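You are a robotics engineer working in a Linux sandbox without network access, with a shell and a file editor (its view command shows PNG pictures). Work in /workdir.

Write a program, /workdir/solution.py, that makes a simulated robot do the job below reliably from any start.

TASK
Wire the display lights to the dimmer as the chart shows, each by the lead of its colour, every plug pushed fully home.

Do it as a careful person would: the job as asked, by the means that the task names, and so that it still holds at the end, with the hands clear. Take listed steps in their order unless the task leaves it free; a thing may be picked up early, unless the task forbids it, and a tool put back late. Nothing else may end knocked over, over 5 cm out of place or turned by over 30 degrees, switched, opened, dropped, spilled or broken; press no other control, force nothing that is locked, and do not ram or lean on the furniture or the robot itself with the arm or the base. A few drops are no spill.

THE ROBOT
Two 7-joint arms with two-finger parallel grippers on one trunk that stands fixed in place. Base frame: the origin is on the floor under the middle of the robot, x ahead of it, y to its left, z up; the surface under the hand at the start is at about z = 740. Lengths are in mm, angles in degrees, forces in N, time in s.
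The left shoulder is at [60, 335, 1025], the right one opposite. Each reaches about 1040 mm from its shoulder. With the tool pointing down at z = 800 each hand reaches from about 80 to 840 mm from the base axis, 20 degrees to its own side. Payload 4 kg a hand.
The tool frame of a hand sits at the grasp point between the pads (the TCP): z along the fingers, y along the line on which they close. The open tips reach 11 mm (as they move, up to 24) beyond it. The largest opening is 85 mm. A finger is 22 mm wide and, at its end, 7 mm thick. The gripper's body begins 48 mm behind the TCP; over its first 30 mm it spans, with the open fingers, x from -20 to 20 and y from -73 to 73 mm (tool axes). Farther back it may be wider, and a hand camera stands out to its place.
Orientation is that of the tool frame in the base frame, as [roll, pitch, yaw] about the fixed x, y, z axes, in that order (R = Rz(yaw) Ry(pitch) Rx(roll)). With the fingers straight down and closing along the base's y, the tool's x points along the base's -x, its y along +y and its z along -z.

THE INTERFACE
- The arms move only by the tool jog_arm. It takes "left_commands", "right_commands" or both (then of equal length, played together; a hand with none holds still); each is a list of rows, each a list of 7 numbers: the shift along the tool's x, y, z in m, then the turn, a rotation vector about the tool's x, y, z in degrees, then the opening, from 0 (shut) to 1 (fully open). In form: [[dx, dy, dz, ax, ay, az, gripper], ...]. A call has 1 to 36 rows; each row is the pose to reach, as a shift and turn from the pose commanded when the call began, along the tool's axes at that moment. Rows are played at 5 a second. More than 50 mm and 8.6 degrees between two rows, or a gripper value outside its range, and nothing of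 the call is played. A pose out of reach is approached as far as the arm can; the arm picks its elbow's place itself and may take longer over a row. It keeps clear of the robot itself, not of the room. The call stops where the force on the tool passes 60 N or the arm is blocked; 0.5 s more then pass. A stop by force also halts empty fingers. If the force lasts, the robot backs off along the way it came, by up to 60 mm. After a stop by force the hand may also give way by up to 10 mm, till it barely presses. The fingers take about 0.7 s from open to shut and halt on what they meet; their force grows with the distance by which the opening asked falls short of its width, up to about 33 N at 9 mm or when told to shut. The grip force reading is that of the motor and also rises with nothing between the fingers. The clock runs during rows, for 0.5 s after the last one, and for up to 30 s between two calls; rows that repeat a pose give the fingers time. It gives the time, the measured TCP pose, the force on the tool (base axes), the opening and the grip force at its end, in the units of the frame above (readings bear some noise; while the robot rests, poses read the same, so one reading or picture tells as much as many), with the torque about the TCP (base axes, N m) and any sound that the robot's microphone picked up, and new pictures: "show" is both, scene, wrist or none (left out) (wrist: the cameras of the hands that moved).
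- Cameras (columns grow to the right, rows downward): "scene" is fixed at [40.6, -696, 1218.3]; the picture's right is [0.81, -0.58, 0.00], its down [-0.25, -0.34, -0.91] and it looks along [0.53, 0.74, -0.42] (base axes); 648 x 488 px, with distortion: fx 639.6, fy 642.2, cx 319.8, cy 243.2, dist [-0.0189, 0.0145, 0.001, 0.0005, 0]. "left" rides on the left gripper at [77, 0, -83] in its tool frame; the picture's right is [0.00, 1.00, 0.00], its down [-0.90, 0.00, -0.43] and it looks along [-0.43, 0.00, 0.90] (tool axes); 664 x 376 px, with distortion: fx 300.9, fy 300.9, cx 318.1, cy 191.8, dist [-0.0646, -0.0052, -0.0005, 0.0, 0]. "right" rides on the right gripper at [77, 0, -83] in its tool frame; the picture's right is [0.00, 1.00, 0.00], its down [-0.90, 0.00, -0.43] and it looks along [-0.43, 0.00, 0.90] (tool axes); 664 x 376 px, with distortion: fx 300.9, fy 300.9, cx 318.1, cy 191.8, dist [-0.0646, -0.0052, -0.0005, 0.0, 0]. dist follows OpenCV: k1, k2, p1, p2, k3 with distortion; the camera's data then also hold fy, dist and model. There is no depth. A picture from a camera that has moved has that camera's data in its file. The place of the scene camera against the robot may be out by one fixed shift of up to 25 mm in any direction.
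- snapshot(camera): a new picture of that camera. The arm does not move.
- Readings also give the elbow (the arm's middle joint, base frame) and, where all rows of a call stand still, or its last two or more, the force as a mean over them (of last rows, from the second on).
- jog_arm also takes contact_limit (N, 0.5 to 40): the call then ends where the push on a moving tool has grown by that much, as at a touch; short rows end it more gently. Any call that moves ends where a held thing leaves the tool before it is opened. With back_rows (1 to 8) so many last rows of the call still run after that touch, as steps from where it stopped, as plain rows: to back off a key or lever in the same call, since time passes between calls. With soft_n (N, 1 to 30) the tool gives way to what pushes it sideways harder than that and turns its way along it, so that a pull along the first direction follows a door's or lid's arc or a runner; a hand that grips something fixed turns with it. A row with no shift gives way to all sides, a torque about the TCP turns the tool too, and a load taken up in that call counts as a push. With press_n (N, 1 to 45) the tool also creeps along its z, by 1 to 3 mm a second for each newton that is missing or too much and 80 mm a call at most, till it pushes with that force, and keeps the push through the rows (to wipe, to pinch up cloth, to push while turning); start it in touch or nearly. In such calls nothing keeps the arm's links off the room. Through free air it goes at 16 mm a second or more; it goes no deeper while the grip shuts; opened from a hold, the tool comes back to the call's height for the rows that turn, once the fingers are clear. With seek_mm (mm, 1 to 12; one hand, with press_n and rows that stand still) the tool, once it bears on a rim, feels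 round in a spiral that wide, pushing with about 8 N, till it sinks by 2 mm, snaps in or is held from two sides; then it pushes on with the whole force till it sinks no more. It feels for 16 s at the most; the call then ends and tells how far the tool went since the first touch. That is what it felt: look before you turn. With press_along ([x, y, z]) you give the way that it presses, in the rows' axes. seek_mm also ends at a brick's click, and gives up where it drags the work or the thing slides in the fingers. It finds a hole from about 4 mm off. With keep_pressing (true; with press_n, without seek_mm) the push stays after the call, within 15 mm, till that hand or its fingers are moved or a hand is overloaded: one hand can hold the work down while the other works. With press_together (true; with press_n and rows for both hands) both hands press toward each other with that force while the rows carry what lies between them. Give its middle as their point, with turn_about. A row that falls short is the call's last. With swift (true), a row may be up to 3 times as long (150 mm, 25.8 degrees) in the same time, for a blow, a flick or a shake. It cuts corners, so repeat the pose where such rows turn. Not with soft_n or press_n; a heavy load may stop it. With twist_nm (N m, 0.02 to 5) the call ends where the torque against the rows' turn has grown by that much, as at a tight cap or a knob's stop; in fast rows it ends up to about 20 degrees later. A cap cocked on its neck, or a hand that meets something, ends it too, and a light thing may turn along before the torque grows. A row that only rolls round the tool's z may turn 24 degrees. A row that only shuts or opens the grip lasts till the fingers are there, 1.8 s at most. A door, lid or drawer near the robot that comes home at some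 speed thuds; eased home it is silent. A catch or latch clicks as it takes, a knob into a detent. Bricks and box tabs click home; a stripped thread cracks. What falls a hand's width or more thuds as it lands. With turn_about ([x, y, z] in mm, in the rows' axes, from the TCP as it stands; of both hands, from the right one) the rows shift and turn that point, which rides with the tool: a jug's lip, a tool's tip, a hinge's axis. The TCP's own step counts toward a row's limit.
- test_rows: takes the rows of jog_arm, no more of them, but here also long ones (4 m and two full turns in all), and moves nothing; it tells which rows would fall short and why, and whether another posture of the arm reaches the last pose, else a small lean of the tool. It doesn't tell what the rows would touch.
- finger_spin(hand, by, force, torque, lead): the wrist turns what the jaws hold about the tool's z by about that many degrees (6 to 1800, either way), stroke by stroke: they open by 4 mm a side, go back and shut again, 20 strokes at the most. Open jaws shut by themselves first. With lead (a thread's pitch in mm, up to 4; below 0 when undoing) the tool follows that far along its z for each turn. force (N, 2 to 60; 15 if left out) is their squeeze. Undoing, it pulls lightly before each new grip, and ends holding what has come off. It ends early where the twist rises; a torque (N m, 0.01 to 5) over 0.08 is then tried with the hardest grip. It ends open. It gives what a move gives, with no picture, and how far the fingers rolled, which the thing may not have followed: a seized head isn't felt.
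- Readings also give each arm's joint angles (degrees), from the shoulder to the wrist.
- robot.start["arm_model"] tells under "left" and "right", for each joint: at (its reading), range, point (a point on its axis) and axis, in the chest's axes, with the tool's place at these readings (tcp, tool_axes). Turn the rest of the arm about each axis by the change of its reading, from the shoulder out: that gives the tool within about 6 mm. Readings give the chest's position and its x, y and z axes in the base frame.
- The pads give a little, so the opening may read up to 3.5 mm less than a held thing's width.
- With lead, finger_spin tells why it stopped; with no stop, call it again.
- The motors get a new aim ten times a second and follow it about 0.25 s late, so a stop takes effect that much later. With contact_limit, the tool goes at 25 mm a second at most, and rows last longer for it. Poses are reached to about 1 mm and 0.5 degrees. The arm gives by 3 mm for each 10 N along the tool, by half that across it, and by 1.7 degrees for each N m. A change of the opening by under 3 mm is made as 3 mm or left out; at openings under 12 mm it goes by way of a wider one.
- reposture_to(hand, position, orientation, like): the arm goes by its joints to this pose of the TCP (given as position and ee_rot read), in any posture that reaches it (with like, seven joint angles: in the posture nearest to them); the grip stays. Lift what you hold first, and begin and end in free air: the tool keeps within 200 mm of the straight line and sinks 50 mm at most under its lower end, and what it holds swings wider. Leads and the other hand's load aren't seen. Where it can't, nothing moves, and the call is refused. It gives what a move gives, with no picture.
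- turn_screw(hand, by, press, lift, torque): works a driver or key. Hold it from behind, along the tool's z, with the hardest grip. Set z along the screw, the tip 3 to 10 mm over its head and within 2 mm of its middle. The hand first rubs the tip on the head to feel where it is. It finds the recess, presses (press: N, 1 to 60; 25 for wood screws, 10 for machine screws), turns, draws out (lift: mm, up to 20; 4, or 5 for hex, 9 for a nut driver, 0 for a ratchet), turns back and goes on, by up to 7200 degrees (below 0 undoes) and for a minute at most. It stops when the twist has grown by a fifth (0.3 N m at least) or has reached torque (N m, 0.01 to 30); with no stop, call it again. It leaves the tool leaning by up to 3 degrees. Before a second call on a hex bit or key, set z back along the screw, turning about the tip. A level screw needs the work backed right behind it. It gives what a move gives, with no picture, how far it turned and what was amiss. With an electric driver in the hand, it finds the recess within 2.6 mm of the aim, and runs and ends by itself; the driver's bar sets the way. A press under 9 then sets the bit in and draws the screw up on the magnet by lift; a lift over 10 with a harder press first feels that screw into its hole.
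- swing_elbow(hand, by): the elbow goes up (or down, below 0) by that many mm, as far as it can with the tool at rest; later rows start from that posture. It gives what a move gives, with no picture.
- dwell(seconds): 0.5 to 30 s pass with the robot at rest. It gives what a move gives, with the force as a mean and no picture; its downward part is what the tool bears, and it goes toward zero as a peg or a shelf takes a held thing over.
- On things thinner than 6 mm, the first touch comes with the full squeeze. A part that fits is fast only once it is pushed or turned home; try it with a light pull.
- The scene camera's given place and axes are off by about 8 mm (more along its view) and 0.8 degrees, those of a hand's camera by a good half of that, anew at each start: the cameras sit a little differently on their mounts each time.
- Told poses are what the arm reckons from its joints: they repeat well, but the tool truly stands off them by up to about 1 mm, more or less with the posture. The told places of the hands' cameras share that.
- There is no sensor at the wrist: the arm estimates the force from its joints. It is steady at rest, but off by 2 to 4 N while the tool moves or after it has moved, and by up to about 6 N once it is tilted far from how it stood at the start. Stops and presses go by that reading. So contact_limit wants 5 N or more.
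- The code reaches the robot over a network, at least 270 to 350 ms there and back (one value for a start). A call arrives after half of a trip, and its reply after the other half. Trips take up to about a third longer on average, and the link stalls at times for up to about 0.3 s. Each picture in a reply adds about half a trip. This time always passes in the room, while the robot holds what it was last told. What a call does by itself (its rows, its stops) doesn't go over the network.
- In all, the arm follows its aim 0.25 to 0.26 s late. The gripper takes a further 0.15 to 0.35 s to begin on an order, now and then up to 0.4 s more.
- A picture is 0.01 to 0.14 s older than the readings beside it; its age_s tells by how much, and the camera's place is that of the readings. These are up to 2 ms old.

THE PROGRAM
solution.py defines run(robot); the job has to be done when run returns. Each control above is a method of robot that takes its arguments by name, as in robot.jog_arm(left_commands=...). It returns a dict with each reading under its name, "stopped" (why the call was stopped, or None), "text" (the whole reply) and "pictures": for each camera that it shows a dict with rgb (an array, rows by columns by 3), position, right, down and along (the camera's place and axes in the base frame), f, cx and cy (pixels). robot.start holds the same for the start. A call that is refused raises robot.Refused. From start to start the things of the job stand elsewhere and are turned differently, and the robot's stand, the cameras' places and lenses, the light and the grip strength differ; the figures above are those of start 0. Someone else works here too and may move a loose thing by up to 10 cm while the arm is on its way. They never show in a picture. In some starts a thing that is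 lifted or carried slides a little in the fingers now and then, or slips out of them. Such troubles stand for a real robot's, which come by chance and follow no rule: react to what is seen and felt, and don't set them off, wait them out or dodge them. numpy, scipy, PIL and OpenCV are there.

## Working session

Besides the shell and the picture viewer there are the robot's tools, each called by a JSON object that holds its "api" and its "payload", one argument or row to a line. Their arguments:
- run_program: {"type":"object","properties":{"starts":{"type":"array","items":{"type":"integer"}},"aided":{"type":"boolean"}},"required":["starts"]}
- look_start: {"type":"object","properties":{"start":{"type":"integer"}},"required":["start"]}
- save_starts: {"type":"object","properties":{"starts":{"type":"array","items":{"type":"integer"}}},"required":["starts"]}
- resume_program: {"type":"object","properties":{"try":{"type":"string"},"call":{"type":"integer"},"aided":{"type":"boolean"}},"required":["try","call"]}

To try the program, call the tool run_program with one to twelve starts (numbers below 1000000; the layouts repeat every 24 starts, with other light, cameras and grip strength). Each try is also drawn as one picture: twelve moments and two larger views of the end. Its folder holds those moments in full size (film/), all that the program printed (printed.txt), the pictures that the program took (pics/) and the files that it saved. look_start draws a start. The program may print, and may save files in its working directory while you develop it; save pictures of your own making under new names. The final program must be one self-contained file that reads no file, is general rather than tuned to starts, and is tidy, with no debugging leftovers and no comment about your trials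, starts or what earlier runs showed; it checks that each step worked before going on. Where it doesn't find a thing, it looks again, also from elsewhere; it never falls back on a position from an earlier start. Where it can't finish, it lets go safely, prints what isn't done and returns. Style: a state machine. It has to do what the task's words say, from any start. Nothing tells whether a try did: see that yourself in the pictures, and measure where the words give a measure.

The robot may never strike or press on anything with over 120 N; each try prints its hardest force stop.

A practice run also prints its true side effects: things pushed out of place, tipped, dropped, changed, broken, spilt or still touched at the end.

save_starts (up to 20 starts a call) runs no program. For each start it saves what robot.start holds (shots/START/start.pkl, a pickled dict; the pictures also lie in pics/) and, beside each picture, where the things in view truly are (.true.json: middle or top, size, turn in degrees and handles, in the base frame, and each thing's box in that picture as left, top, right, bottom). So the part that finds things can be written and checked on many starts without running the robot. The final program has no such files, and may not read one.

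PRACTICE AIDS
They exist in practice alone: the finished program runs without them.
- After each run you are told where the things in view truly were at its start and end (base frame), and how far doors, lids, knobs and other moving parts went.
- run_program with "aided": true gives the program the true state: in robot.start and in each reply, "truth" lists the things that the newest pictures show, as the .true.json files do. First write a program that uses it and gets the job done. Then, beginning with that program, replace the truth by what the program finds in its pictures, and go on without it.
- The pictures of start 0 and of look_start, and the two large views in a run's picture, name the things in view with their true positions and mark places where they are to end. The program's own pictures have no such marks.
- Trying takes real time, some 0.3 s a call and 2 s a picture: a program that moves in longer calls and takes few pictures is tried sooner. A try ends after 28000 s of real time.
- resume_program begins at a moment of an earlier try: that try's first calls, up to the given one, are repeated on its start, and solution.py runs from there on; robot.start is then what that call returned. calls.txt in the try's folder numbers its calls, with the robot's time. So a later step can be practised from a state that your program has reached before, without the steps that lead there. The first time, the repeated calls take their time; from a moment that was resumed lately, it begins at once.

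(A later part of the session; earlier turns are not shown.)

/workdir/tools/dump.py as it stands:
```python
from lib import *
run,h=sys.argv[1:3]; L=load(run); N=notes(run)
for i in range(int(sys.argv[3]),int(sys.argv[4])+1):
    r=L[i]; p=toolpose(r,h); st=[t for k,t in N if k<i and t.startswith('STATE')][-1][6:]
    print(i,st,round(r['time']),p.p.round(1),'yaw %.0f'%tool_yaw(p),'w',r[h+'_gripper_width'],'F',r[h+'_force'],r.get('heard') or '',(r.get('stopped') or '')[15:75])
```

```bash
cd /workdir && python tools/brief.py 013_start0 013_start1 013_start2 013_start3 013_start4 013_start5 013_start6 013_start7 013_start9 013_start10 013_start11 013_start21; nproc; free -g
```

```text
== 013_start0
60 l bla 356,-79,94 s-4 D-60 >s12 p0 t12 F h-0.7 w11.9 lay [399 -60] 92
97 r blu 441,6,107 s-14 i319 >s-18 p0 t15 F h-0.2 w15.8 lay [ 359 -140 ] 57
134 r blu 397,-66,144 arc60 i319 >arc60 p0 t0 F h-0.2 w3.2 lay [ 319 -100 ] 46
146 r blu 404,-101,124 arc84 i319 >arc64 p6 t65 F h2.1 w3.2 lay [ 319 -140 ] 70
158 r blu 371,3,117 s4 i319 >s4 p0 t0 F h0.5 w16.6 lay [339 40] 32
169 l blu 349,76,89 s-4 D319 >s-4 p0 t0 T h0.5 w15.8 P gap3.3 off[-3.3 0.5 1.4] P gap-5.3 SNAP
== 013_start1
47 l yel 506,118,74 s-4 D-20 >s4 p0 t54 F h-0.4 w16.0 lay [519 20] 72
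110 l bla 366,-158,-89 s-4 D180 UNSEEN GIVEUP
114 l blu 467,-91,103 s12 i320 | l blu 466,-92,-71 s-18 i320 | r blu 466,-90,111 s18 i320 >s18 p0 t52 F h0.7 w16.0 lay [499 -40] 61
130 l blu 498,-39,67 s-4 D320 >s-4 p0 t0 T h0.8 w16.0 LOST
152 l bla 418,-129,-162 arc300 i180 >arc280 p0 t0 F h-0.4 w1.9 GIVEUP
162 l bla 320,-116,75 s-4 D180 UNSEEN GIVEUP
166 l bla 424,-126,-162 arc306 i180 >arc306 p0 t0 F h0.2 w1.9 GIVEUP
175 l bla 366,-154,-89 s-9 D180 UNSEEN GIVEUP
179 l bla 451,-114,-162 arc336 i180 >arc336 p0 t76 F h2.1 w2.3 lay [439 60] -108
191 l bla 410,12,174 arc288 i180 >arc278 p0 t0 F h0.5 w1.9 GIVEUP
201 l bla 322,-119,-91 s-9 D180 UNSEEN GIVEUP
205 l bla 371,-0,-90 arc234 i180 | l bla 369,20,-62 arc254 i180 >arc254 p0 t0 F h0.1 w1.9 GIVEUP
214 l bla 365,-163,-90 s18 i180 UNSEEN GIVEUP
218 l bla 434,10,-174 arc312 i180 >arc302 p0 t0 F h-0.3 w1.9 GIVEUP
228 r bla 321,-112,77 s18 i180 UNSEEN GIVEUP
232 r bla 371,3,-90 arc240 i180 | r bla 370,13,-50 arc250 i180 >arc230 p0 t0 F h-0.6 w2.3 lay(snag) [459 60] -76
244 l bla 371,186,90 arc108 i180 UNSEEN GIVEUP
248 l bla 364,79,-77 s-4 D180 UNSEEN GIVEUP
252 r bla 413,28,162 arc288 i180 >arc268 p0 t0 F h0.8 w2.3 lay [ 479 -160 ] 121
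 INSP black True None >s-4 p0 t0 T h-0.5 w0.0 GIVEUP
== 013_start2
47 l yel 480,231,-99 s-4 L20 D-320 >s-4 p0 t0 T h0.2 w16.0 P gap9.3 off[-9.3 -0.3 1. ] S gap-0.9 SNAP
63 l yel 499,146,62 s-4 D-20 >s-4 p0 t0 T h-0.2 w16.0 P gap3.4 off[-3.4 0.2 1.4] P gap-0.1 off[ 0.1 -0.2 0.3] S gap-0.6 off[0.6 0.2 3.6] lay [399 50] 0
123 l red 380,183,-41 s-9 D60 | r red 375,191,127 s-14 i60 | r red 377,186,-42 s-4 D60 GIVEUP
132 l red 379,183,-40 s-4 D60 >s4 p6 t186 F h9.1 GIVEUP
138 r red 380,183,-42 s-9 D60 >s12 p4 t162 F h8.6 GIVEUP
144 r red 304,270,-43 arc114 i60 >arc114 p0 t0 F h0.5 w1.2 GIVEUP
152 l red 320,249,-54 arc90 i60 >arc70 p0 t1 F h1.7 w1.2 GIVEUP
160 l red 368,218,-63 arc36 i60 >arc36 p0 t38 F h0.8 w2.8 lay [359 330] -88
 INSP blue True None >s-4 p0 t0 T h-0.2 w0.0 GIVEUP
== 013_start3
62 l yel 672,170,-29 s-14 i-320 >s-14 p0 t10 F h15.5 GIVEUP
68 r blu 603,119,124 s-4 L20 D20 | r blu 635,66,114 arc60 i20 >arc60 p0 t0 F h3.4 w0.0 GIVEUP
106 l bla 513,47,59 s18 i-60 | l bla 514,46,57 s-4 D-60 >s-4 p0 t62 T h1.9 w11.9 P gap0.3 SNAP
133 l yel 525,252,96 arc282 i-320 >arc282 p0 t31 F h1.0 w2.4 lay [470 220] 71
 INSP yellow True None >s-4 p0 t0 T h-0.0 w0.0 GIVEUP
172 l yel 562,264,98 s12 i-20 | l yel 556,265,107 s4 A i-20 >s4 p0 t9 F h-0.3 w11.9 lay [529 40] 109
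 INSP black True 14.4 >s-4 p0 t0 T h0.2 w11.9 P gap7.5 off[-7.5 -0.4 0.2]
== 013_start4
60 l yel 503,68,76 s-4 D-20 >s4 p0 t0 F h0.7 w15.9 lay [519 -51] 73
110 r red 504,8,-175 s-4 D-180 | r red 504,6,-31 s-9 D-180 | r red 528,2,-44 s12 i-180 GIVEUP
118 l red 528,2,-49 s12 i60 | l red 471,23,-30 arc36 i60 >arc36 p0 t0 F h-0.5 w2.9 lay [419 -51] 60
130 r red 467,-17,10 s-4 D-180 >s-4 p5 t110 T h-0.2 w11.9 lay(snag) [ 539 -191 ] 0
155 r red 527,-182,-23 s-4 D-180 >s-4 p6 t70 T h0.2 w11.9 lay(snag) [ 539 -231 ] -8
 INSP black True 13.2 INSP black True 0.6 >s-4 p0 t0 T h-0.6 w11.9 P gap7.5 off[-7.5 -0.7 -0.2]
 INSP black True 0.6
== 013_start5
60 l yel 492,58,-122 s-4 i-320 >s12 p0 t9 F h0.5 w16.0 lay [450 30] -70
84 l bla 316,-70,90 s-4 D180 UNSEEN GIVEUP
88 r yel 475,-6,83 s-4 D-320 | l yel 474,-9,-106 s-9 i-320 >s-4 p0 t0 F h0.5 w16.0 lay [410 -10] -58
141 l bla 474,126,64 s-4 D180 >s4 p0 t142 F h0.7 w12.1 lay [410 150] 63
== 013_start6
73 l yel 598,58,22 arc72 i-20 >arc52 p16 t108 F h1.7 w2.3 lay [549 70] 22
110 r bla 495,-163,111 s-4 i180 >s-4 p0 t0 F h0.4 w12.1 lay [ 469 -210 ] 21
134 r blu 563,-92,110 arc60 i320 >arc40 p0 t0 F h-0.2 w3.2 lay [ 509 -150 ] 60
145 r blu 476,-138,106 s-4 i320 >s-4 p0 t0 F h0.1 w16.0 lay [469 -70] 57
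 INSP black True 7.9 INSP red True 14.8 >s-4 p0 t0 T h-0.1 w12.1 P gap7.0 off[-7.  0.5 -0.4]
 INSP red True 15.9 >s-4 p0 t0 T h-0.9 w12.1 P gap8.5 off[-8.5 0.2 0. ]
== 013_start7
47 r bla 621,-29,107 s-4 D-60 >s12 p0 t20 F h0.1 w12.0 lay [609 20] 105
123 r red 510,33,-29 s-4 D-180 | r red 468,54,-31 arc48 i-180 >arc48 p0 t10 F h1.8 w2.7 lay [469 140] -31
== 013_start9
74 l bla 546,-17,85 arc60 i-60 >arc60 p0 t0 F h-0.0 w3.2 lay [549 -90] 85
98 l red 544,56,-30 s18 i60 | l red 490,99,-43 arc66 i60 >arc76 p0 t25 F h4.2 w0.0 GIVEUP
108 l red 544,56,-32 s18 i60 >s18 p17 t234 F h6.1 GIVEUP
114 l red 487,140,-54 arc102 i60 >arc102 p0 t4 F h0.6 w2.9 lay [510 210] -83
138 l red 521,64,-39 s-18 i-180 >s-18 p1 t121 F h-0.2 w2.5 GIVEUP
146 r yel 549,81,-67 s-9 D-320 >s-9 p0 t84 T h0.5 w15.8 lay(snag) [469 -50] -66
158 r red 521,-6,-76 s-4 D-180 | r red 510,31,-71 arc36 i-180 >arc36 p0 t0 F h3.7 w0.0 GIVEUP
== 013_start10
60 l yel 588,11,32 s-4 L20 D-20 >s-4 p0 t52 T h-0.1 w15.9 P gap8.3 off[-8.3 -0.2 0.8] S gap-1.5 off[1.5 0.8 3.1] lay [ 449 -120 ] 0
80 r yel 461,-120,-8 s-4 D-20 >s-9 p0 t0 T h0.6 w15.9 P gap2.7 off[-2.7 0.2 -0.2] P gap-6.3 SNAP
94 l red 471,-148,-116 s-4 D60 >s-4 p0 t111 T h-0.5 w11.9 P gap5.3 off[-5.3 0.7 0.6] P gap-1.7 SNAP
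109 l red 497,-112,-111 s-4 i-180 >s-9 p0 t1 F h-0.2 w11.9 lay [449 -80] -55
133 l bla 356,-192,-110 s-4 L10 D-60 | l bla 359,-177,66 s-4 L10 D-60 >s-4 p0 t167 T h5.9 GIVEUP
141 r bla 358,-181,75 s-4 D-60 >s-4 p0 t142 T h6.6 GIVEUP
147 r bla 280,-188,-104 s-4 D-60 UNSEEN GIVEUP
151 l bla 371,-239,103 arc60 i-60 >arc60 p0 t0 F h0.8 w3.2 lay [ 408 -180 ] 99
== 013_start11
34 l yel 574,104,46 s-4 D-20 >s-4 p0 t0 T h-0.3 w16.0 P gap3.7 off[-3.7 -0.5 1.2] P gap-1.9 SNAP
88 l blu 600,32,-10 arc36 i20 >arc36 p0 t0 F h-0.6 w2.5 lay [540  0] 16
99 l blu 513,-35,-56 s-4 D20 >s-4 p0 t0 T h-0.6 w16.0 P gap5.9 off[-5.9 -0.1 1.7] P gap-4.9 SNAP
126 l bla 407,-25,103 s-4 D-60 | r bla 407,-27,105 s-4 D-60 >s-4 p0 t3 T h0.8 w12.0 P gap0.4 SNAP
== 013_start21
73 l yel 632,14,-124 s-4 i-320 >s-4 p0 t0 F h-0.4 w16.0 lay [589 -1] 12
85 r yel 582,-43,-65 s-9 D-320 >s-9 p2 t101 T h0.7 w17.2 lay(snag) [ 489 -121 ] -66
96 r yel 570,-57,-81 s-4 D-320 >s12 p0 t85 F h0.6 w16.0 lay [ 529 -141 ] -52
107 r yel 535,-139,-72 s-4 D-320 >s-4 p0 t0 T h0.2 w16.0 P gap4.0 off[-4.  0.  0.9] P gap1.2 off[-1.2 -0.1 1.9] S gap5.1 off[-5.1 -0.2 -0.4] lay [ 609 -421 ] 0
141 l yel 654,-23,59 arc36 i-20 >arc36 p0 t0 F h-0.4 w2.4 lay [ 509 -181 ] 55
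152 r yel 525,-190,1 s-4 D-20 >s-9 p0 t18 T h-0.1 w16.4 P gap6.5 off[-6.5 0.3 -0.7] P gap-8.9 off[ 8.9  1.5 -10.3] S gap-8.9 off[ 8.9 -5.3 -2.8] lay [ 609 -121 ] 0
200 l red 466,25,-110 s-4 i-180 >s-4 p0 t0 F h-0.3 w12.0 lay [549 59] -61
2
               total        used        free      shared  buff/cache   available
Mem:               3           0           3           0           0           3
Swap:              0           0           0
```

```bash
cd /workdir && python tools/dump.py 013_start2 left 63 100; grep -n -E "pushed|sought" runs/013_start2/notes.txt | cut -c1-200
```

```text
63 survey 231 [ 427.9  220.3 1015.4] yaw -0 w 85.2 F [-0.6, -1.7, 0.5]  
64 approach 235 [ 428.3  220.1 1015.2] yaw -0 w 85.2 F [-1.3, -0.5, 0.1]  
65 approach 240 [497.1 143.  835.4] yaw 62 w 26.0 F [0.8, -0.4, 0.8]  
66 grip 241 [495.3 144.2 787.7] yaw 56 w 26.0 F [-0.4, 0.3, 0.2]  
67 grip 243 [495.7 145.  765.4] yaw 56 w 26.0 F [-1.1, -0.3, 1.4]  
68 grip 245 [495.9 145.  765.7] yaw 56 w 16.0 F [-0.8, -0.5, 1.6]  
69 lift 250 [449.3 131.7 844. ] yaw 56 w 16.0 F [0.0, 0.8, 0.5]  
70 carry 255 [448.9  30.2 845.1] yaw 0 w 16.0 F [0.2, 0.1, 1.3]  
71 align 258 [523.9  29.6 789.3] yaw -0 w 16.0 F [-1.0, -0.1, 0.0]  
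72 align 259 [523.9  29.5 789.3] yaw -0 w 16.0 F [-1.0, -0.1, 1.1]  
73 push 263 [537.9  30.1 790.8] yaw -0 w 16.0 F [-4.6, 0.3, 2.1]  15 (left hand): the force on the tool changed by as much as 
74 push 267 [541.4  29.7 789.7] yaw -0 w 16.0 F [-5.9, 1.9, 2.6]  15 (left hand): the force on the tool changed by as much as 
75 search 268 [525.4  30.7 788.6] yaw -0 w 16.0 F [1.5, 0.3, -0.2]  
76 search 271 [535.   29.3 789.5] yaw 0 w 16.0 F [-1.4, -1.2, 0.1]  8 (left hand): the force on the tool changed by as much as w
77 search 285 [541.9  30.1 793. ] yaw -0 w 16.0 F [-3.5, 2.1, 1.3]  4 (left hand): it sank and bears again, or is held from two 
78 withdraw 288 [513.   30.4 792.7] yaw -0 w 16.0 F [0.4, 0.5, -0.5]  
79 withdraw 292 [448.5  30.1 843.9] yaw 0 w 16.0 F [1.0, -2.0, 1.0]  
80 lay_down 296 [395.7  49.5 844. ] yaw 0 w 16.0 F [1.3, -0.5, 0.6]  
81 lay_down 300 [394.9  49.4 765.7] yaw 0 w 16.0 F [-1.2, -0.7, 1.1]  
82 release 302 [395.   49.6 765.9] yaw 0 w 25.6 F [-0.6, -0.2, 0.9]  
83 release 304 [394.6  49.9 965.2] yaw -0 w 25.6 F [-0.5, 0.2, -0.5]  
84 survey 307 [ 427.1  219.  1016. ] yaw 0 w 85.2 F [0.6, 0.4, 0.6]  
85 approach 310 [ 330.5  440.  1030.4] yaw -0 w 85.2 F [1.2, -0.3, -0.1]  
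86 approach 314 [ 330.6  440.  1030.4] yaw -0 w 85.2 F [-1.6, 0.4, -0.3]  
87 grip 316 [ 330.6  440.  1030.5] yaw -0 w 85.2 F [-1.2, 0.8, 0.2]  
88 grip 318 [ 330.7  440.  1030.5] yaw -0 w 85.2 F [-1.3, 0.8, 0.2]  
89 grip 320 [ 330.6  440.  1030.5] yaw -0 w 85.2 F [-1.3, 0.7, 0.1]  
90 lift 325 [ 330.6  440.  1030.5] yaw -0 w 85.2 F [-1.3, 0.5, 0.2]  
91 carry 328 [ 330.6  440.  1030.5] yaw -0 w 85.2 F [-1.3, 0.6, 0.2]  
92 align 331 [ 330.7  440.  1030.4] yaw -0 w 85.2 F [-1.2, 1.1, -0.2]  
93 align 332 [ 330.6  440.  1030.5] yaw -0 w 85.2 F [-1.4, 1.2, -0.1]  
94 push 336 [ 330.6  439.9 1030.5] yaw -0 w 85.2 F [-0.6, -1.0, 0.7] snap 17 (right hand): the force on the tool changed by as much as
95 release 339 [ 330.6  440.  1030.5] yaw -0 w 85.2 F [-0.5, -1.0, 0.7]  
96 release 341 [ 330.6  440.  1030.5] yaw -0 w 85.2 F [-1.2, -1.0, 1.2]  
97 survey 343 [ 427.5  219.9 1015.4] yaw -0 w 85.2 F [0.4, 0.1, 0.0]  
98 approach 347 [ 328.8  439.6 1028.9] yaw 0 w 85.2 F [-1.3, -0.8, 0.1]  
99 approach 352 [ 329.1  439.4 1029.1] yaw 0 w 85.2 F [-0.8, -0.3, -1.1]  
100 grip 354 [ 329.1  439.4 1029.1] yaw 0 w 85.2 F [-1.1, 0.1, -1.2]  
20:31 pushed 28.0 gap -0.6 off [ 0.6 -0.1  0.4] ['snap'] stopped in row 16 (left hand): [-3.2, 1.0, 1.6]
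35:44 pushed 28.0 gap 0.2 off [-0.2  0.3  0. ] ['snap'] stopped in row 16 (left hand): [-3.4, 0.4, 0.6]
50:57 pushed 28.0 gap 9.3 off [-9.3 -0.3  1. ] [] stopped in row 13 (left hand): [-1.5, 2.0, 1.5]
52:60 sought gap -0.9 off [ 0.9 -0.5  2.1] ['snap'] stopped in row 4 (left hand): it sank and bears again, or is held from two sides; the commanded pose is now the measured one [-0.3, 0.4, -0.7]
67:73 pushed 28.0 gap 3.4 off [-3.4  0.2  1.4] [] stopped in row 15 (left hand): [-4.6, 0.3, 2.1]
68:74 pushed 40.0 gap -0.1 off [ 0.1 -0.2  0.3] [] stopped in row 15 (left hand): [-5.9, 1.9, 2.6]
70:77 sought gap -0.6 off [0.6 0.2 3.6] [] stopped in row 4 (left hand): it sank and bears again, or is held from two sides; the commanded pose is now the measured one [-3.5, 2.1, 1.3]
89:94 pushed 28.0 gap -0.7 off [0.7 0.2 0. ] ['snap'] stopped in row 17 (right hand) [-4.4, -0.2, 1.8]
104:107 pushed 28.0 gap -0.8 off [ 0.8 -0.1  0.1] ['snap'] stopped in row 17 (right hand) [-4.2, -0.2, 0.1]
119:120 pushed 28.0 gap -0.8 off [0.8 0.  0.4] ['snap'] stopped in row 17 (right hand) [-3.6, -2.4, 1.3]
204:181 pushed 28.0 gap -0.1 off [ 0.1 -0.1  0.6] ['snap'] stopped in row 16 (right hand) [-3.1, -0.3, 0.0]
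219:194 pushed 28.0 gap -1.1 off [1.1 0.3 0.2] ['snap'] stopped in row 17 (left hand): [-3.7, -0.8, -0.3]
250:221 pushed 28.0 gap -0.5 off [0.5 0.1 0.3] ['snap'] stopped in row 16 (left hand): [-3.9, -0.5, 3.5]
```

```bash
cd /workdir && for s in 0 1 3 4 5 6 7 9 10 11 21; do echo == $s; grep -h -E "pushed|sought" runs/013_start$s/notes.txt | sed -e 's/the tool//' | cut -c1-170; done
```

```text
== 0
31 pushed 28.0 gap -1.5 off [ 1.5 -0.1  0. ] ['snap'] stopped in row 18 (left hand): [-1.0, -0.9, -0.4]
44 pushed 28.0 gap -0.2 off [0.2 0.3 0.4] ['snap'] stopped in row 16 (left hand): [-2.7, 2.5, 1.4]
57 pushed 28.0 gap -1.7 off [ 1.7 -0.   0. ] ['snap'] stopped in row 17 (left hand): [-3.3, 2.6, -0.7]
81 pushed 28.0 gap -0.5 off [0.5 0.  0.1] ['snap'] stopped in row 17 (left hand): [-3.9, 2.0, 0.1]
94 pushed 28.0 gap 0.0 off [-0.   0.1  0.4] ['snap'] stopped in row 15 (left hand): [-1.1, 0.8, -0.3]
118 pushed 28.0 gap -1.8 off [1.8 0.5 0. ] ['snap'] stopped in row 18 (right hand) [-4.3, -0.4, 1.1]
131 pushed 28.0 gap -1.3 off [1.3 0.1 0.4] ['snap'] stopped in row 17 (right hand) [-2.7, -2.3, 1.1]
179 pushed 28.0 gap 3.3 off [-3.3  0.5  1.4] [] stopped in row 14 (left hand): [-1.9, 2.3, 0.6]
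180 pushed 40.0 gap -5.3 off [ 5.3  0.2 -3.2] ['snap'] stopped in row 17 (left hand): [-4.4, 1.7, 3.9]
== 1
31 pushed 28.0 gap -0.2 off [ 0.2  0.7 -0.5] ['snap'] stopped in row 16 (right hand) [-2.4, 0.1, 0.1]
44 pushed 28.0 gap -0.3 off [0.3 0.4 0.1] ['snap'] stopped in row 16 (right hand) [-2.1, 0.5, 1.4]
68 pushed 28.0 gap 0.4 off [-0.4 -0.4  0.3] ['snap'] stopped in row 15 (left hand): [-2.3, 2.2, -2.7]
81 pushed 28.0 gap 0.4 off [-0.4  0.2  0. ] ['snap'] stopped in row 15 (left hand): [-3.8, 2.3, -0.9]
94 pushed 28.0 gap -0.7 off [ 0.7  0.4 -0.2] ['snap'] stopped in row 16 (right hand) [-0.8, 0.2, 1.6]
107 pushed 28.0 gap -0.9 off [0.9 0.8 0.1] ['snap'] stopped in row 16 (right hand) [-0.9, -0.9, 1.7]
149 pushed 28.0 gap -0.2 off [ 0.2  0.3 -0.4] ['snap'] stopped in row 15 (left hand): [-3.8, 2.3, -0.7]
274 pushed 28.0 gap -0.0 off [ 0.  -0.1 -0.4] ['snap'] stopped in row 15 (left hand): [-2.7, 0.5, -1.9]
300 pushed 28.0 gap -0.6 off [ 0.6 -0.   0.1] ['snap'] stopped in row 15 (left hand): [-5.1, 1.7, -0.1]
== 3
33 pushed 28.0 gap 0.6 off [-0.6 -0.3 -0.1] ['snap'] stopped in row 15 (left hand): [-1.5, 0.6, -0.8]
46 pushed 28.0 gap 0.6 off [-0.6  0.3  0.5] ['snap'] stopped in row 15 (right hand) [-4.2, -0.1, 2.0]
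59 pushed 28.0 gap 1.4 off [-1.4 -0.4  0.6] ['snap'] stopped in row 14 (left hand): [-4.3, 0.0, 0.5]
90 pushed 28.0 gap 0.6 off [-0.6  0.6 -0.5] ['snap'] stopped in row 16 (right hand) [-2.4, -1.4, 0.0]
103 pushed 28.0 gap 0.6 off [-0.6  0.4 -0.1] ['snap'] stopped in row 15 (left hand): [-2.4, -1.1, -0.7]
117 pushed 28.0 gap 0.3 off [-0.3 -0.1  0.3] ['snap'] stopped in row 15 (left hand): [-3.2, -2.6, -0.6]
130 pushed 28.0 gap 0.2 off [-0.2 -0.4  0.5] ['snap'] stopped in row 15 (left hand): [-4.5, -2.7, -0.3]
154 pushed 28.0 gap -0.2 off [0.2 0.6 0.5] ['snap'] stopped in row 15 (right hand) [-2.0, 0.5, 0.1]
196 pushed 28.0 gap -1.7 off [ 1.7 -0.3  0.5] ['snap'] stopped in row 16 (left hand): [-2.2, 0.4, -0.6]
211 pushed 28.0 gap 7.5 off [-7.5 -0.4  0.2] [] stopped in row 9 (left hand):  [-2.9, -2.7, -0.1]
== 4
31 pushed 28.0 gap -1.8 off [ 1.8 -0.6  0.2] ['snap'] stopped in row 16 (left hand): [-2.0, -0.4, 2.4]
44 pushed 28.0 gap -0.8 off [ 0.8 -0.5  0.6] ['snap'] stopped in row 16 (left hand): [-0.9, 1.5, 1.8]
57 pushed 28.0 gap 1.4 off [-1.4  0.5  0.4] ['snap'] stopped in row 15 (right hand) [-2.9, -1.7, 1.2]
81 pushed 28.0 gap -1.2 off [ 1.2 -0.5  0.2] ['snap'] stopped in row 16 (left hand): [-1.1, 0.8, 0.5]
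94 pushed 28.0 gap -2.4 off [2.4 0.4 0.3] ['snap'] stopped in row 17 (right hand) [-0.5, -0.3, 0.1]
107 pushed 28.0 gap -0.2 off [ 0.2 -0.7  0.5] ['snap'] stopped in row 16 (left hand): [-3.2, 0.8, -1.1]
152 pushed 28.0 gap 0.2 off [-0.2 -0.6  0.1] ['snap'] stopped in row 16 (left hand): [-2.3, 1.8, 0.8]
178 pushed 28.0 gap -1.0 off [1.  0.3 0.9] ['snap'] stopped in row 16 (right hand) [-1.8, -1.9, 1.8]
194 pushed 28.0 gap 7.5 off [-7.5 -0.7 -0.2] [] stopped in row 10 (left hand): [-1.4, 0.6, 0.2]
== 5
31 pushed 28.0 gap -0.2 off [0.2 0.5 0.4] ['snap'] stopped in row 14 (left hand): [3.9, -0.2, 1.0]
44 pushed 28.0 gap 1.1 off [-1.1  0.6  0.6] ['snap'] stopped in row 16 (left hand): [-3.0, -1.3, 1.7]
57 pushed 28.0 gap -1.2 off [1.2 0.2 0.6] ['snap'] stopped in row 17 (left hand): [-0.8, 1.1, -0.2]
81 pushed 28.0 gap -0.3 off [0.3 0.4 0.1] ['snap'] stopped in row 16 (left hand): [-2.5, 2.7, 1.5]
112 pushed 28.0 gap 0.7 off [-0.7 -0.4  0.3] ['snap'] stopped in row 15 (right hand) [-2.7, 1.7, 2.1]
125 pushed 28.0 gap -0.7 off [0.7 0.3 0.3] ['snap'] stopped in row 16 (left hand): [-1.5, 1.2, 2.8]
138 pushed 28.0 gap -0.3 off [0.3 0.8 0. ] ['snap'] stopped in row 16 (left hand): [-2.9, 2.0, 1.0]
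162 pushed 28.0 gap -0.2 off [0.2 0.6 0.7] ['snap'] stopped in row 16 (left hand): [-1.8, 0.2, 1.9]
== 6
31 pushed 28.0 gap -0.8 off [0.8 0.2 0.6] ['snap'] stopped in row 16 (left hand): [-4.0, 1.1, 1.5]
44 pushed 28.0 gap -0.4 off [0.4 0.5 0.5] ['snap'] stopped in row 16 (right hand) [-1.3, 0.3, 1.0]
57 pushed 28.0 gap -0.1 off [0.1 0.5 0.8] ['snap'] stopped in row 15 (right hand) [-3.1, -0.5, 0.3]
70 pushed 28.0 gap -1.2 off [ 1.2  0.5 -0.5] ['snap'] stopped in row 16 (right hand) [-0.8, 0.2, 0.0]
94 pushed 28.0 gap -0.3 off [0.3 0.1 0.2] ['snap'] stopped in row 15 (left hand): [-3.2, 1.1, -0.2]
107 pushed 28.0 gap -1.1 off [ 1.1  0.2 -0.4] ['snap'] stopped in row 16 (right hand) [-2.3, 1.5, 0.5]
131 pushed 28.0 gap -0.1 off [0.1 0.4 0.4] ['snap'] stopped in row 15 (left hand): [-5.2, 0.9, 1.2]
166 pushed 28.0 gap -0.1 off [0.1 0.4 0.4] ['snap'] stopped in row 14 (left hand): [-3.5, -0.2, -0.6]
181 pushed 28.0 gap 7.0 off [-7.   0.5 -0.4] [] stopped in row 9 (left hand):  [-3.4, 1.1, 0.3]
195 pushed 28.0 gap 8.5 off [-8.5  0.2  0. ] [] stopped in row 8 (right hand): [-3.5, 1.7, 0.3]
== 7
31 pushed 28.0 gap 0.5 off [-0.5 -0.3  0.3] ['snap'] stopped in row 15 (left hand): [-2.0, 2.1, 2.1]
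44 pushed 28.0 gap -0.6 off [0.6 0.1 0.5] ['snap'] stopped in row 15 (right hand) [-3.0, -1.2, 2.5]
68 pushed 28.0 gap -0.2 off [0.2 0.  0.1] ['snap'] stopped in row 16 (right hand) [-7.4, -3.4, 2.2]
81 pushed 28.0 gap -0.8 off [ 0.8 -0.3  0.4] ['snap'] stopped in row 16 (left hand): [-5.3, 0.9, 0.6]
94 pushed 28.0 gap -0.9 off [0.9 0.5 0.7] ['snap'] stopped in row 15 (right hand) [-3.0, -1.0, 1.7]
107 pushed 28.0 gap -0.9 off [ 0.9 -0.1  0. ] ['snap'] stopped in row 15 (left hand): [-3.6, -1.0, 1.7]
120 pushed 28.0 gap -0.8 off [ 0.8 -0.2 -0.1] ['snap'] stopped in row 16 (left hand): [-2.4, 1.5, 1.0]
145 pushed 28.0 gap -0.2 off [ 0.2 -0.1  0.6] ['snap'] stopped in row 15 (right hand) [-3.3, -2.3, -0.1]
== 9
32 pushed 28.0 gap -0.0 off [0.  0.3 1. ] ['snap'] stopped in row 15 (right hand) [-1.1, 0.5, -1.4]
45 pushed 28.0 gap 1.7 off [-1.7  0.3  0.6] ['snap'] stopped in row 15 (left hand): [-1.9, -0.2, -0.7]
58 pushed 28.0 gap 1.5 off [-1.5 -0.1  0.3] ['snap'] stopped in row 15 (left hand): [-4.1, -0.1, 0.6]
71 pushed 28.0 gap 1.4 off [-1.4 -0.   0.7] ['snap'] stopped in row 14 (left hand): [-3.3, 0.7, 0.0]
95 pushed 28.0 gap 0.5 off [-0.5  0.1  0.1] ['snap'] stopped in row 15 (right hand) [-3.8, 0.6, 1.2]
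135 pushed 28.0 gap 0.9 off [-0.9 -0.   0.4] ['snap'] stopped in row 14 (left hand): [-3.9, 0.6, -0.7]
178 pushed 28.0 gap -0.5 off [ 0.5 -0.1  0.8] ['snap'] stopped in row 15 (right hand) [-3.3, 1.3, 1.8]
191 pushed 28.0 gap 0.1 off [-0.1  0.1 -0.1] ['snap'] stopped in row 15 (right hand) [-4.4, 1.8, 0.0]
== 10
31 pushed 28.0 gap 0.8 off [-0.8  0.   0.2] ['snap'] stopped in row 15 (right hand) [-4.1, -1.3, 1.2]
44 pushed 28.0 gap 1.1 off [-1.1  0.3  0. ] ['snap'] stopped in row 15 (left hand): [-2.3, 1.6, -1.0]
57 pushed 28.0 gap -1.2 off [ 1.2 -0.   0.1] ['snap'] stopped in row 16 (right hand) [-3.1, -2.9, -1.2]
70 pushed 28.0 gap 8.3 off [-8.3 -0.2  0.8] [] stopped in row 13 (left hand): [-1.6, 3.8, 1.2]
73 sought gap -1.5 off [1.5 0.8 3.1] [] stopped in row 4 (left hand): it sank and bears again, or is held from two sides; the commanded pose is now the measured one [0.1,
90 pushed 28.0 gap 2.7 off [-2.7  0.2 -0.2] [] stopped in row 15 (right hand) [-1.0, -0.7, -2.0]
91 pushed 40.0 gap -6.3 off [ 6.3  0.3 -4.3] ['snap'] stopped in row 19 (right hand) [-2.4, -1.5, 0.7]
104 pushed 28.0 gap 5.3 off [-5.3  0.7  0.6] [] stopped in row 13 (left hand): [-3.9, 1.9, 1.6]
106 pushed 40.0 gap -1.7 off [ 1.7  1.1 -4.6] ['snap'] None [-6.1, 7.0, 4.8]
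130 pushed 28.0 gap -0.1 off [ 0.1 -0.3 -0.5] ['snap'] stopped in row 16 (right hand) [-2.4, -1.4, -1.8]
172 pushed 28.0 gap 0.8 off [-0.8 -0.   0.1] ['snap'] stopped in row 16 (right hand) [-2.7, -0.9, -1.4]
185 pushed 28.0 gap -0.4 off [0.4 0.8 0.2] ['snap'] stopped in row 16 (left hand): [0.9, 0.2, -1.2]
== 11
31 pushed 28.0 gap 1.1 off [-1.1  0.1  0.2] ['snap'] stopped in row 14 (right hand) [-3.6, 1.8, -0.2]
44 pushed 28.0 gap 3.7 off [-3.7 -0.5  1.2] [] stopped in row 14 (left hand): [-4.2, 3.2, 2.6]
46 pushed 40.0 gap -1.9 off [ 1.9 -0.2 -2.5] ['snap'] None [-6.6, 3.7, 5.0]
59 pushed 28.0 gap 0.7 off [-0.7  0.   0.3] ['snap'] stopped in row 15 (left hand): [-2.1, 1.3, 1.4]
72 pushed 28.0 gap 0.7 off [-0.7  0.2  0.4] ['snap'] stopped in row 15 (right hand) [-3.2, 0.9, 0.2]
85 pushed 28.0 gap -0.6 off [ 0.6 -0.2  0. ] ['snap'] stopped in row 16 (left hand): [-3.5, 2.0, 1.0]
109 pushed 28.0 gap 5.9 off [-5.9 -0.1  1.7] [] stopped in row 13 (left hand): [-3.0, 2.8, 1.7]
110 pushed 40.0 gap -4.9 off [ 4.9 -0.5 -1.8] ['snap'] stopped in row 19 (left hand): [-3.5, 4.2, 3.2]
123 pushed 28.0 gap -2.7 off [ 2.7 -0.1 -3.2] ['snap'] stopped in row 17 (left hand): [0.2, 0.9, 0.4]
139 pushed 28.0 gap 0.4 off [-0.4  0.1 -0.1] ['snap'] stopped in row 16 (right hand) [-2.9, 0.0, 0.2]
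== 21
31 pushed 28.0 gap 0.1 off [-0.1  0.4  0.6] ['snap'] stopped in row 16 (right hand) [-3.7, -0.8, 2.1]
44 pushed 28.0 gap 0.2 off [-0.2 -0.4  0.2] ['snap'] stopped in row 15 (left hand): [0.2, 0.0, -3.0]
57 pushed 28.0 gap -1.2 off [ 1.2 -0.2 -0.3] ['snap'] stopped in row 16 (right hand) [-3.1, 0.7, 0.6]
70 pushed 28.0 gap -0.4 off [ 0.4 -0.2  1.1] ['snap'] stopped in row 15 (left hand): [-1.3, 1.6, 0.6]
117 pushed 28.0 gap 4.0 off [-4.   0.   0.9] [] stopped in row 13 (right hand) [-4.5, -0.5, 0.9]
118 pushed 40.0 gap 1.2 off [-1.2 -0.1  1.9] [] stopped in row 22 (right hand) [-7.0, -0.1, 2.9]
121 sought gap 5.1 off [-5.1 -0.2 -0.4] [] None [-11.8, -1.1, 2.8]
138 pushed 28.0 gap -0.1 off [ 0.1  0.2 -0.4] ['snap'] stopped in row 15 (right hand) [-3.5, 0.2, -1.1]
162 pushed 28.0 gap 6.5 off [-6.5  0.3 -0.7] [] stopped in row 12 (right hand) [-1.8, 0.2, 1.0]
163 pushed 40.0 gap -8.9 off [  8.9   1.5 -10.3] [] stopped in row 19 (right hand) [-5.5, -0.9, 1.3]
166 sought gap -8.9 off [ 8.9 -5.3 -2.8] [] None [-8.9, -0.5, 3.9]
183 pushed 28.0 gap -0.6 off [0.6 0.  0.1] ['snap'] stopped in row 15 (right hand) [-4.6, -1.1, 1.4]
197 pushed 28.0 gap 0.4 off [-0.4 -0.4  0.4] ['snap'] stopped in row 15 (left hand): [-4.5, 0.3, 2.0]
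221 pushed 28.0 gap 0.8 off [-0.8 -0.2 -0.1] ['snap'] stopped in row 14 (right hand) [-5.2, -1.5, 0.2]
```

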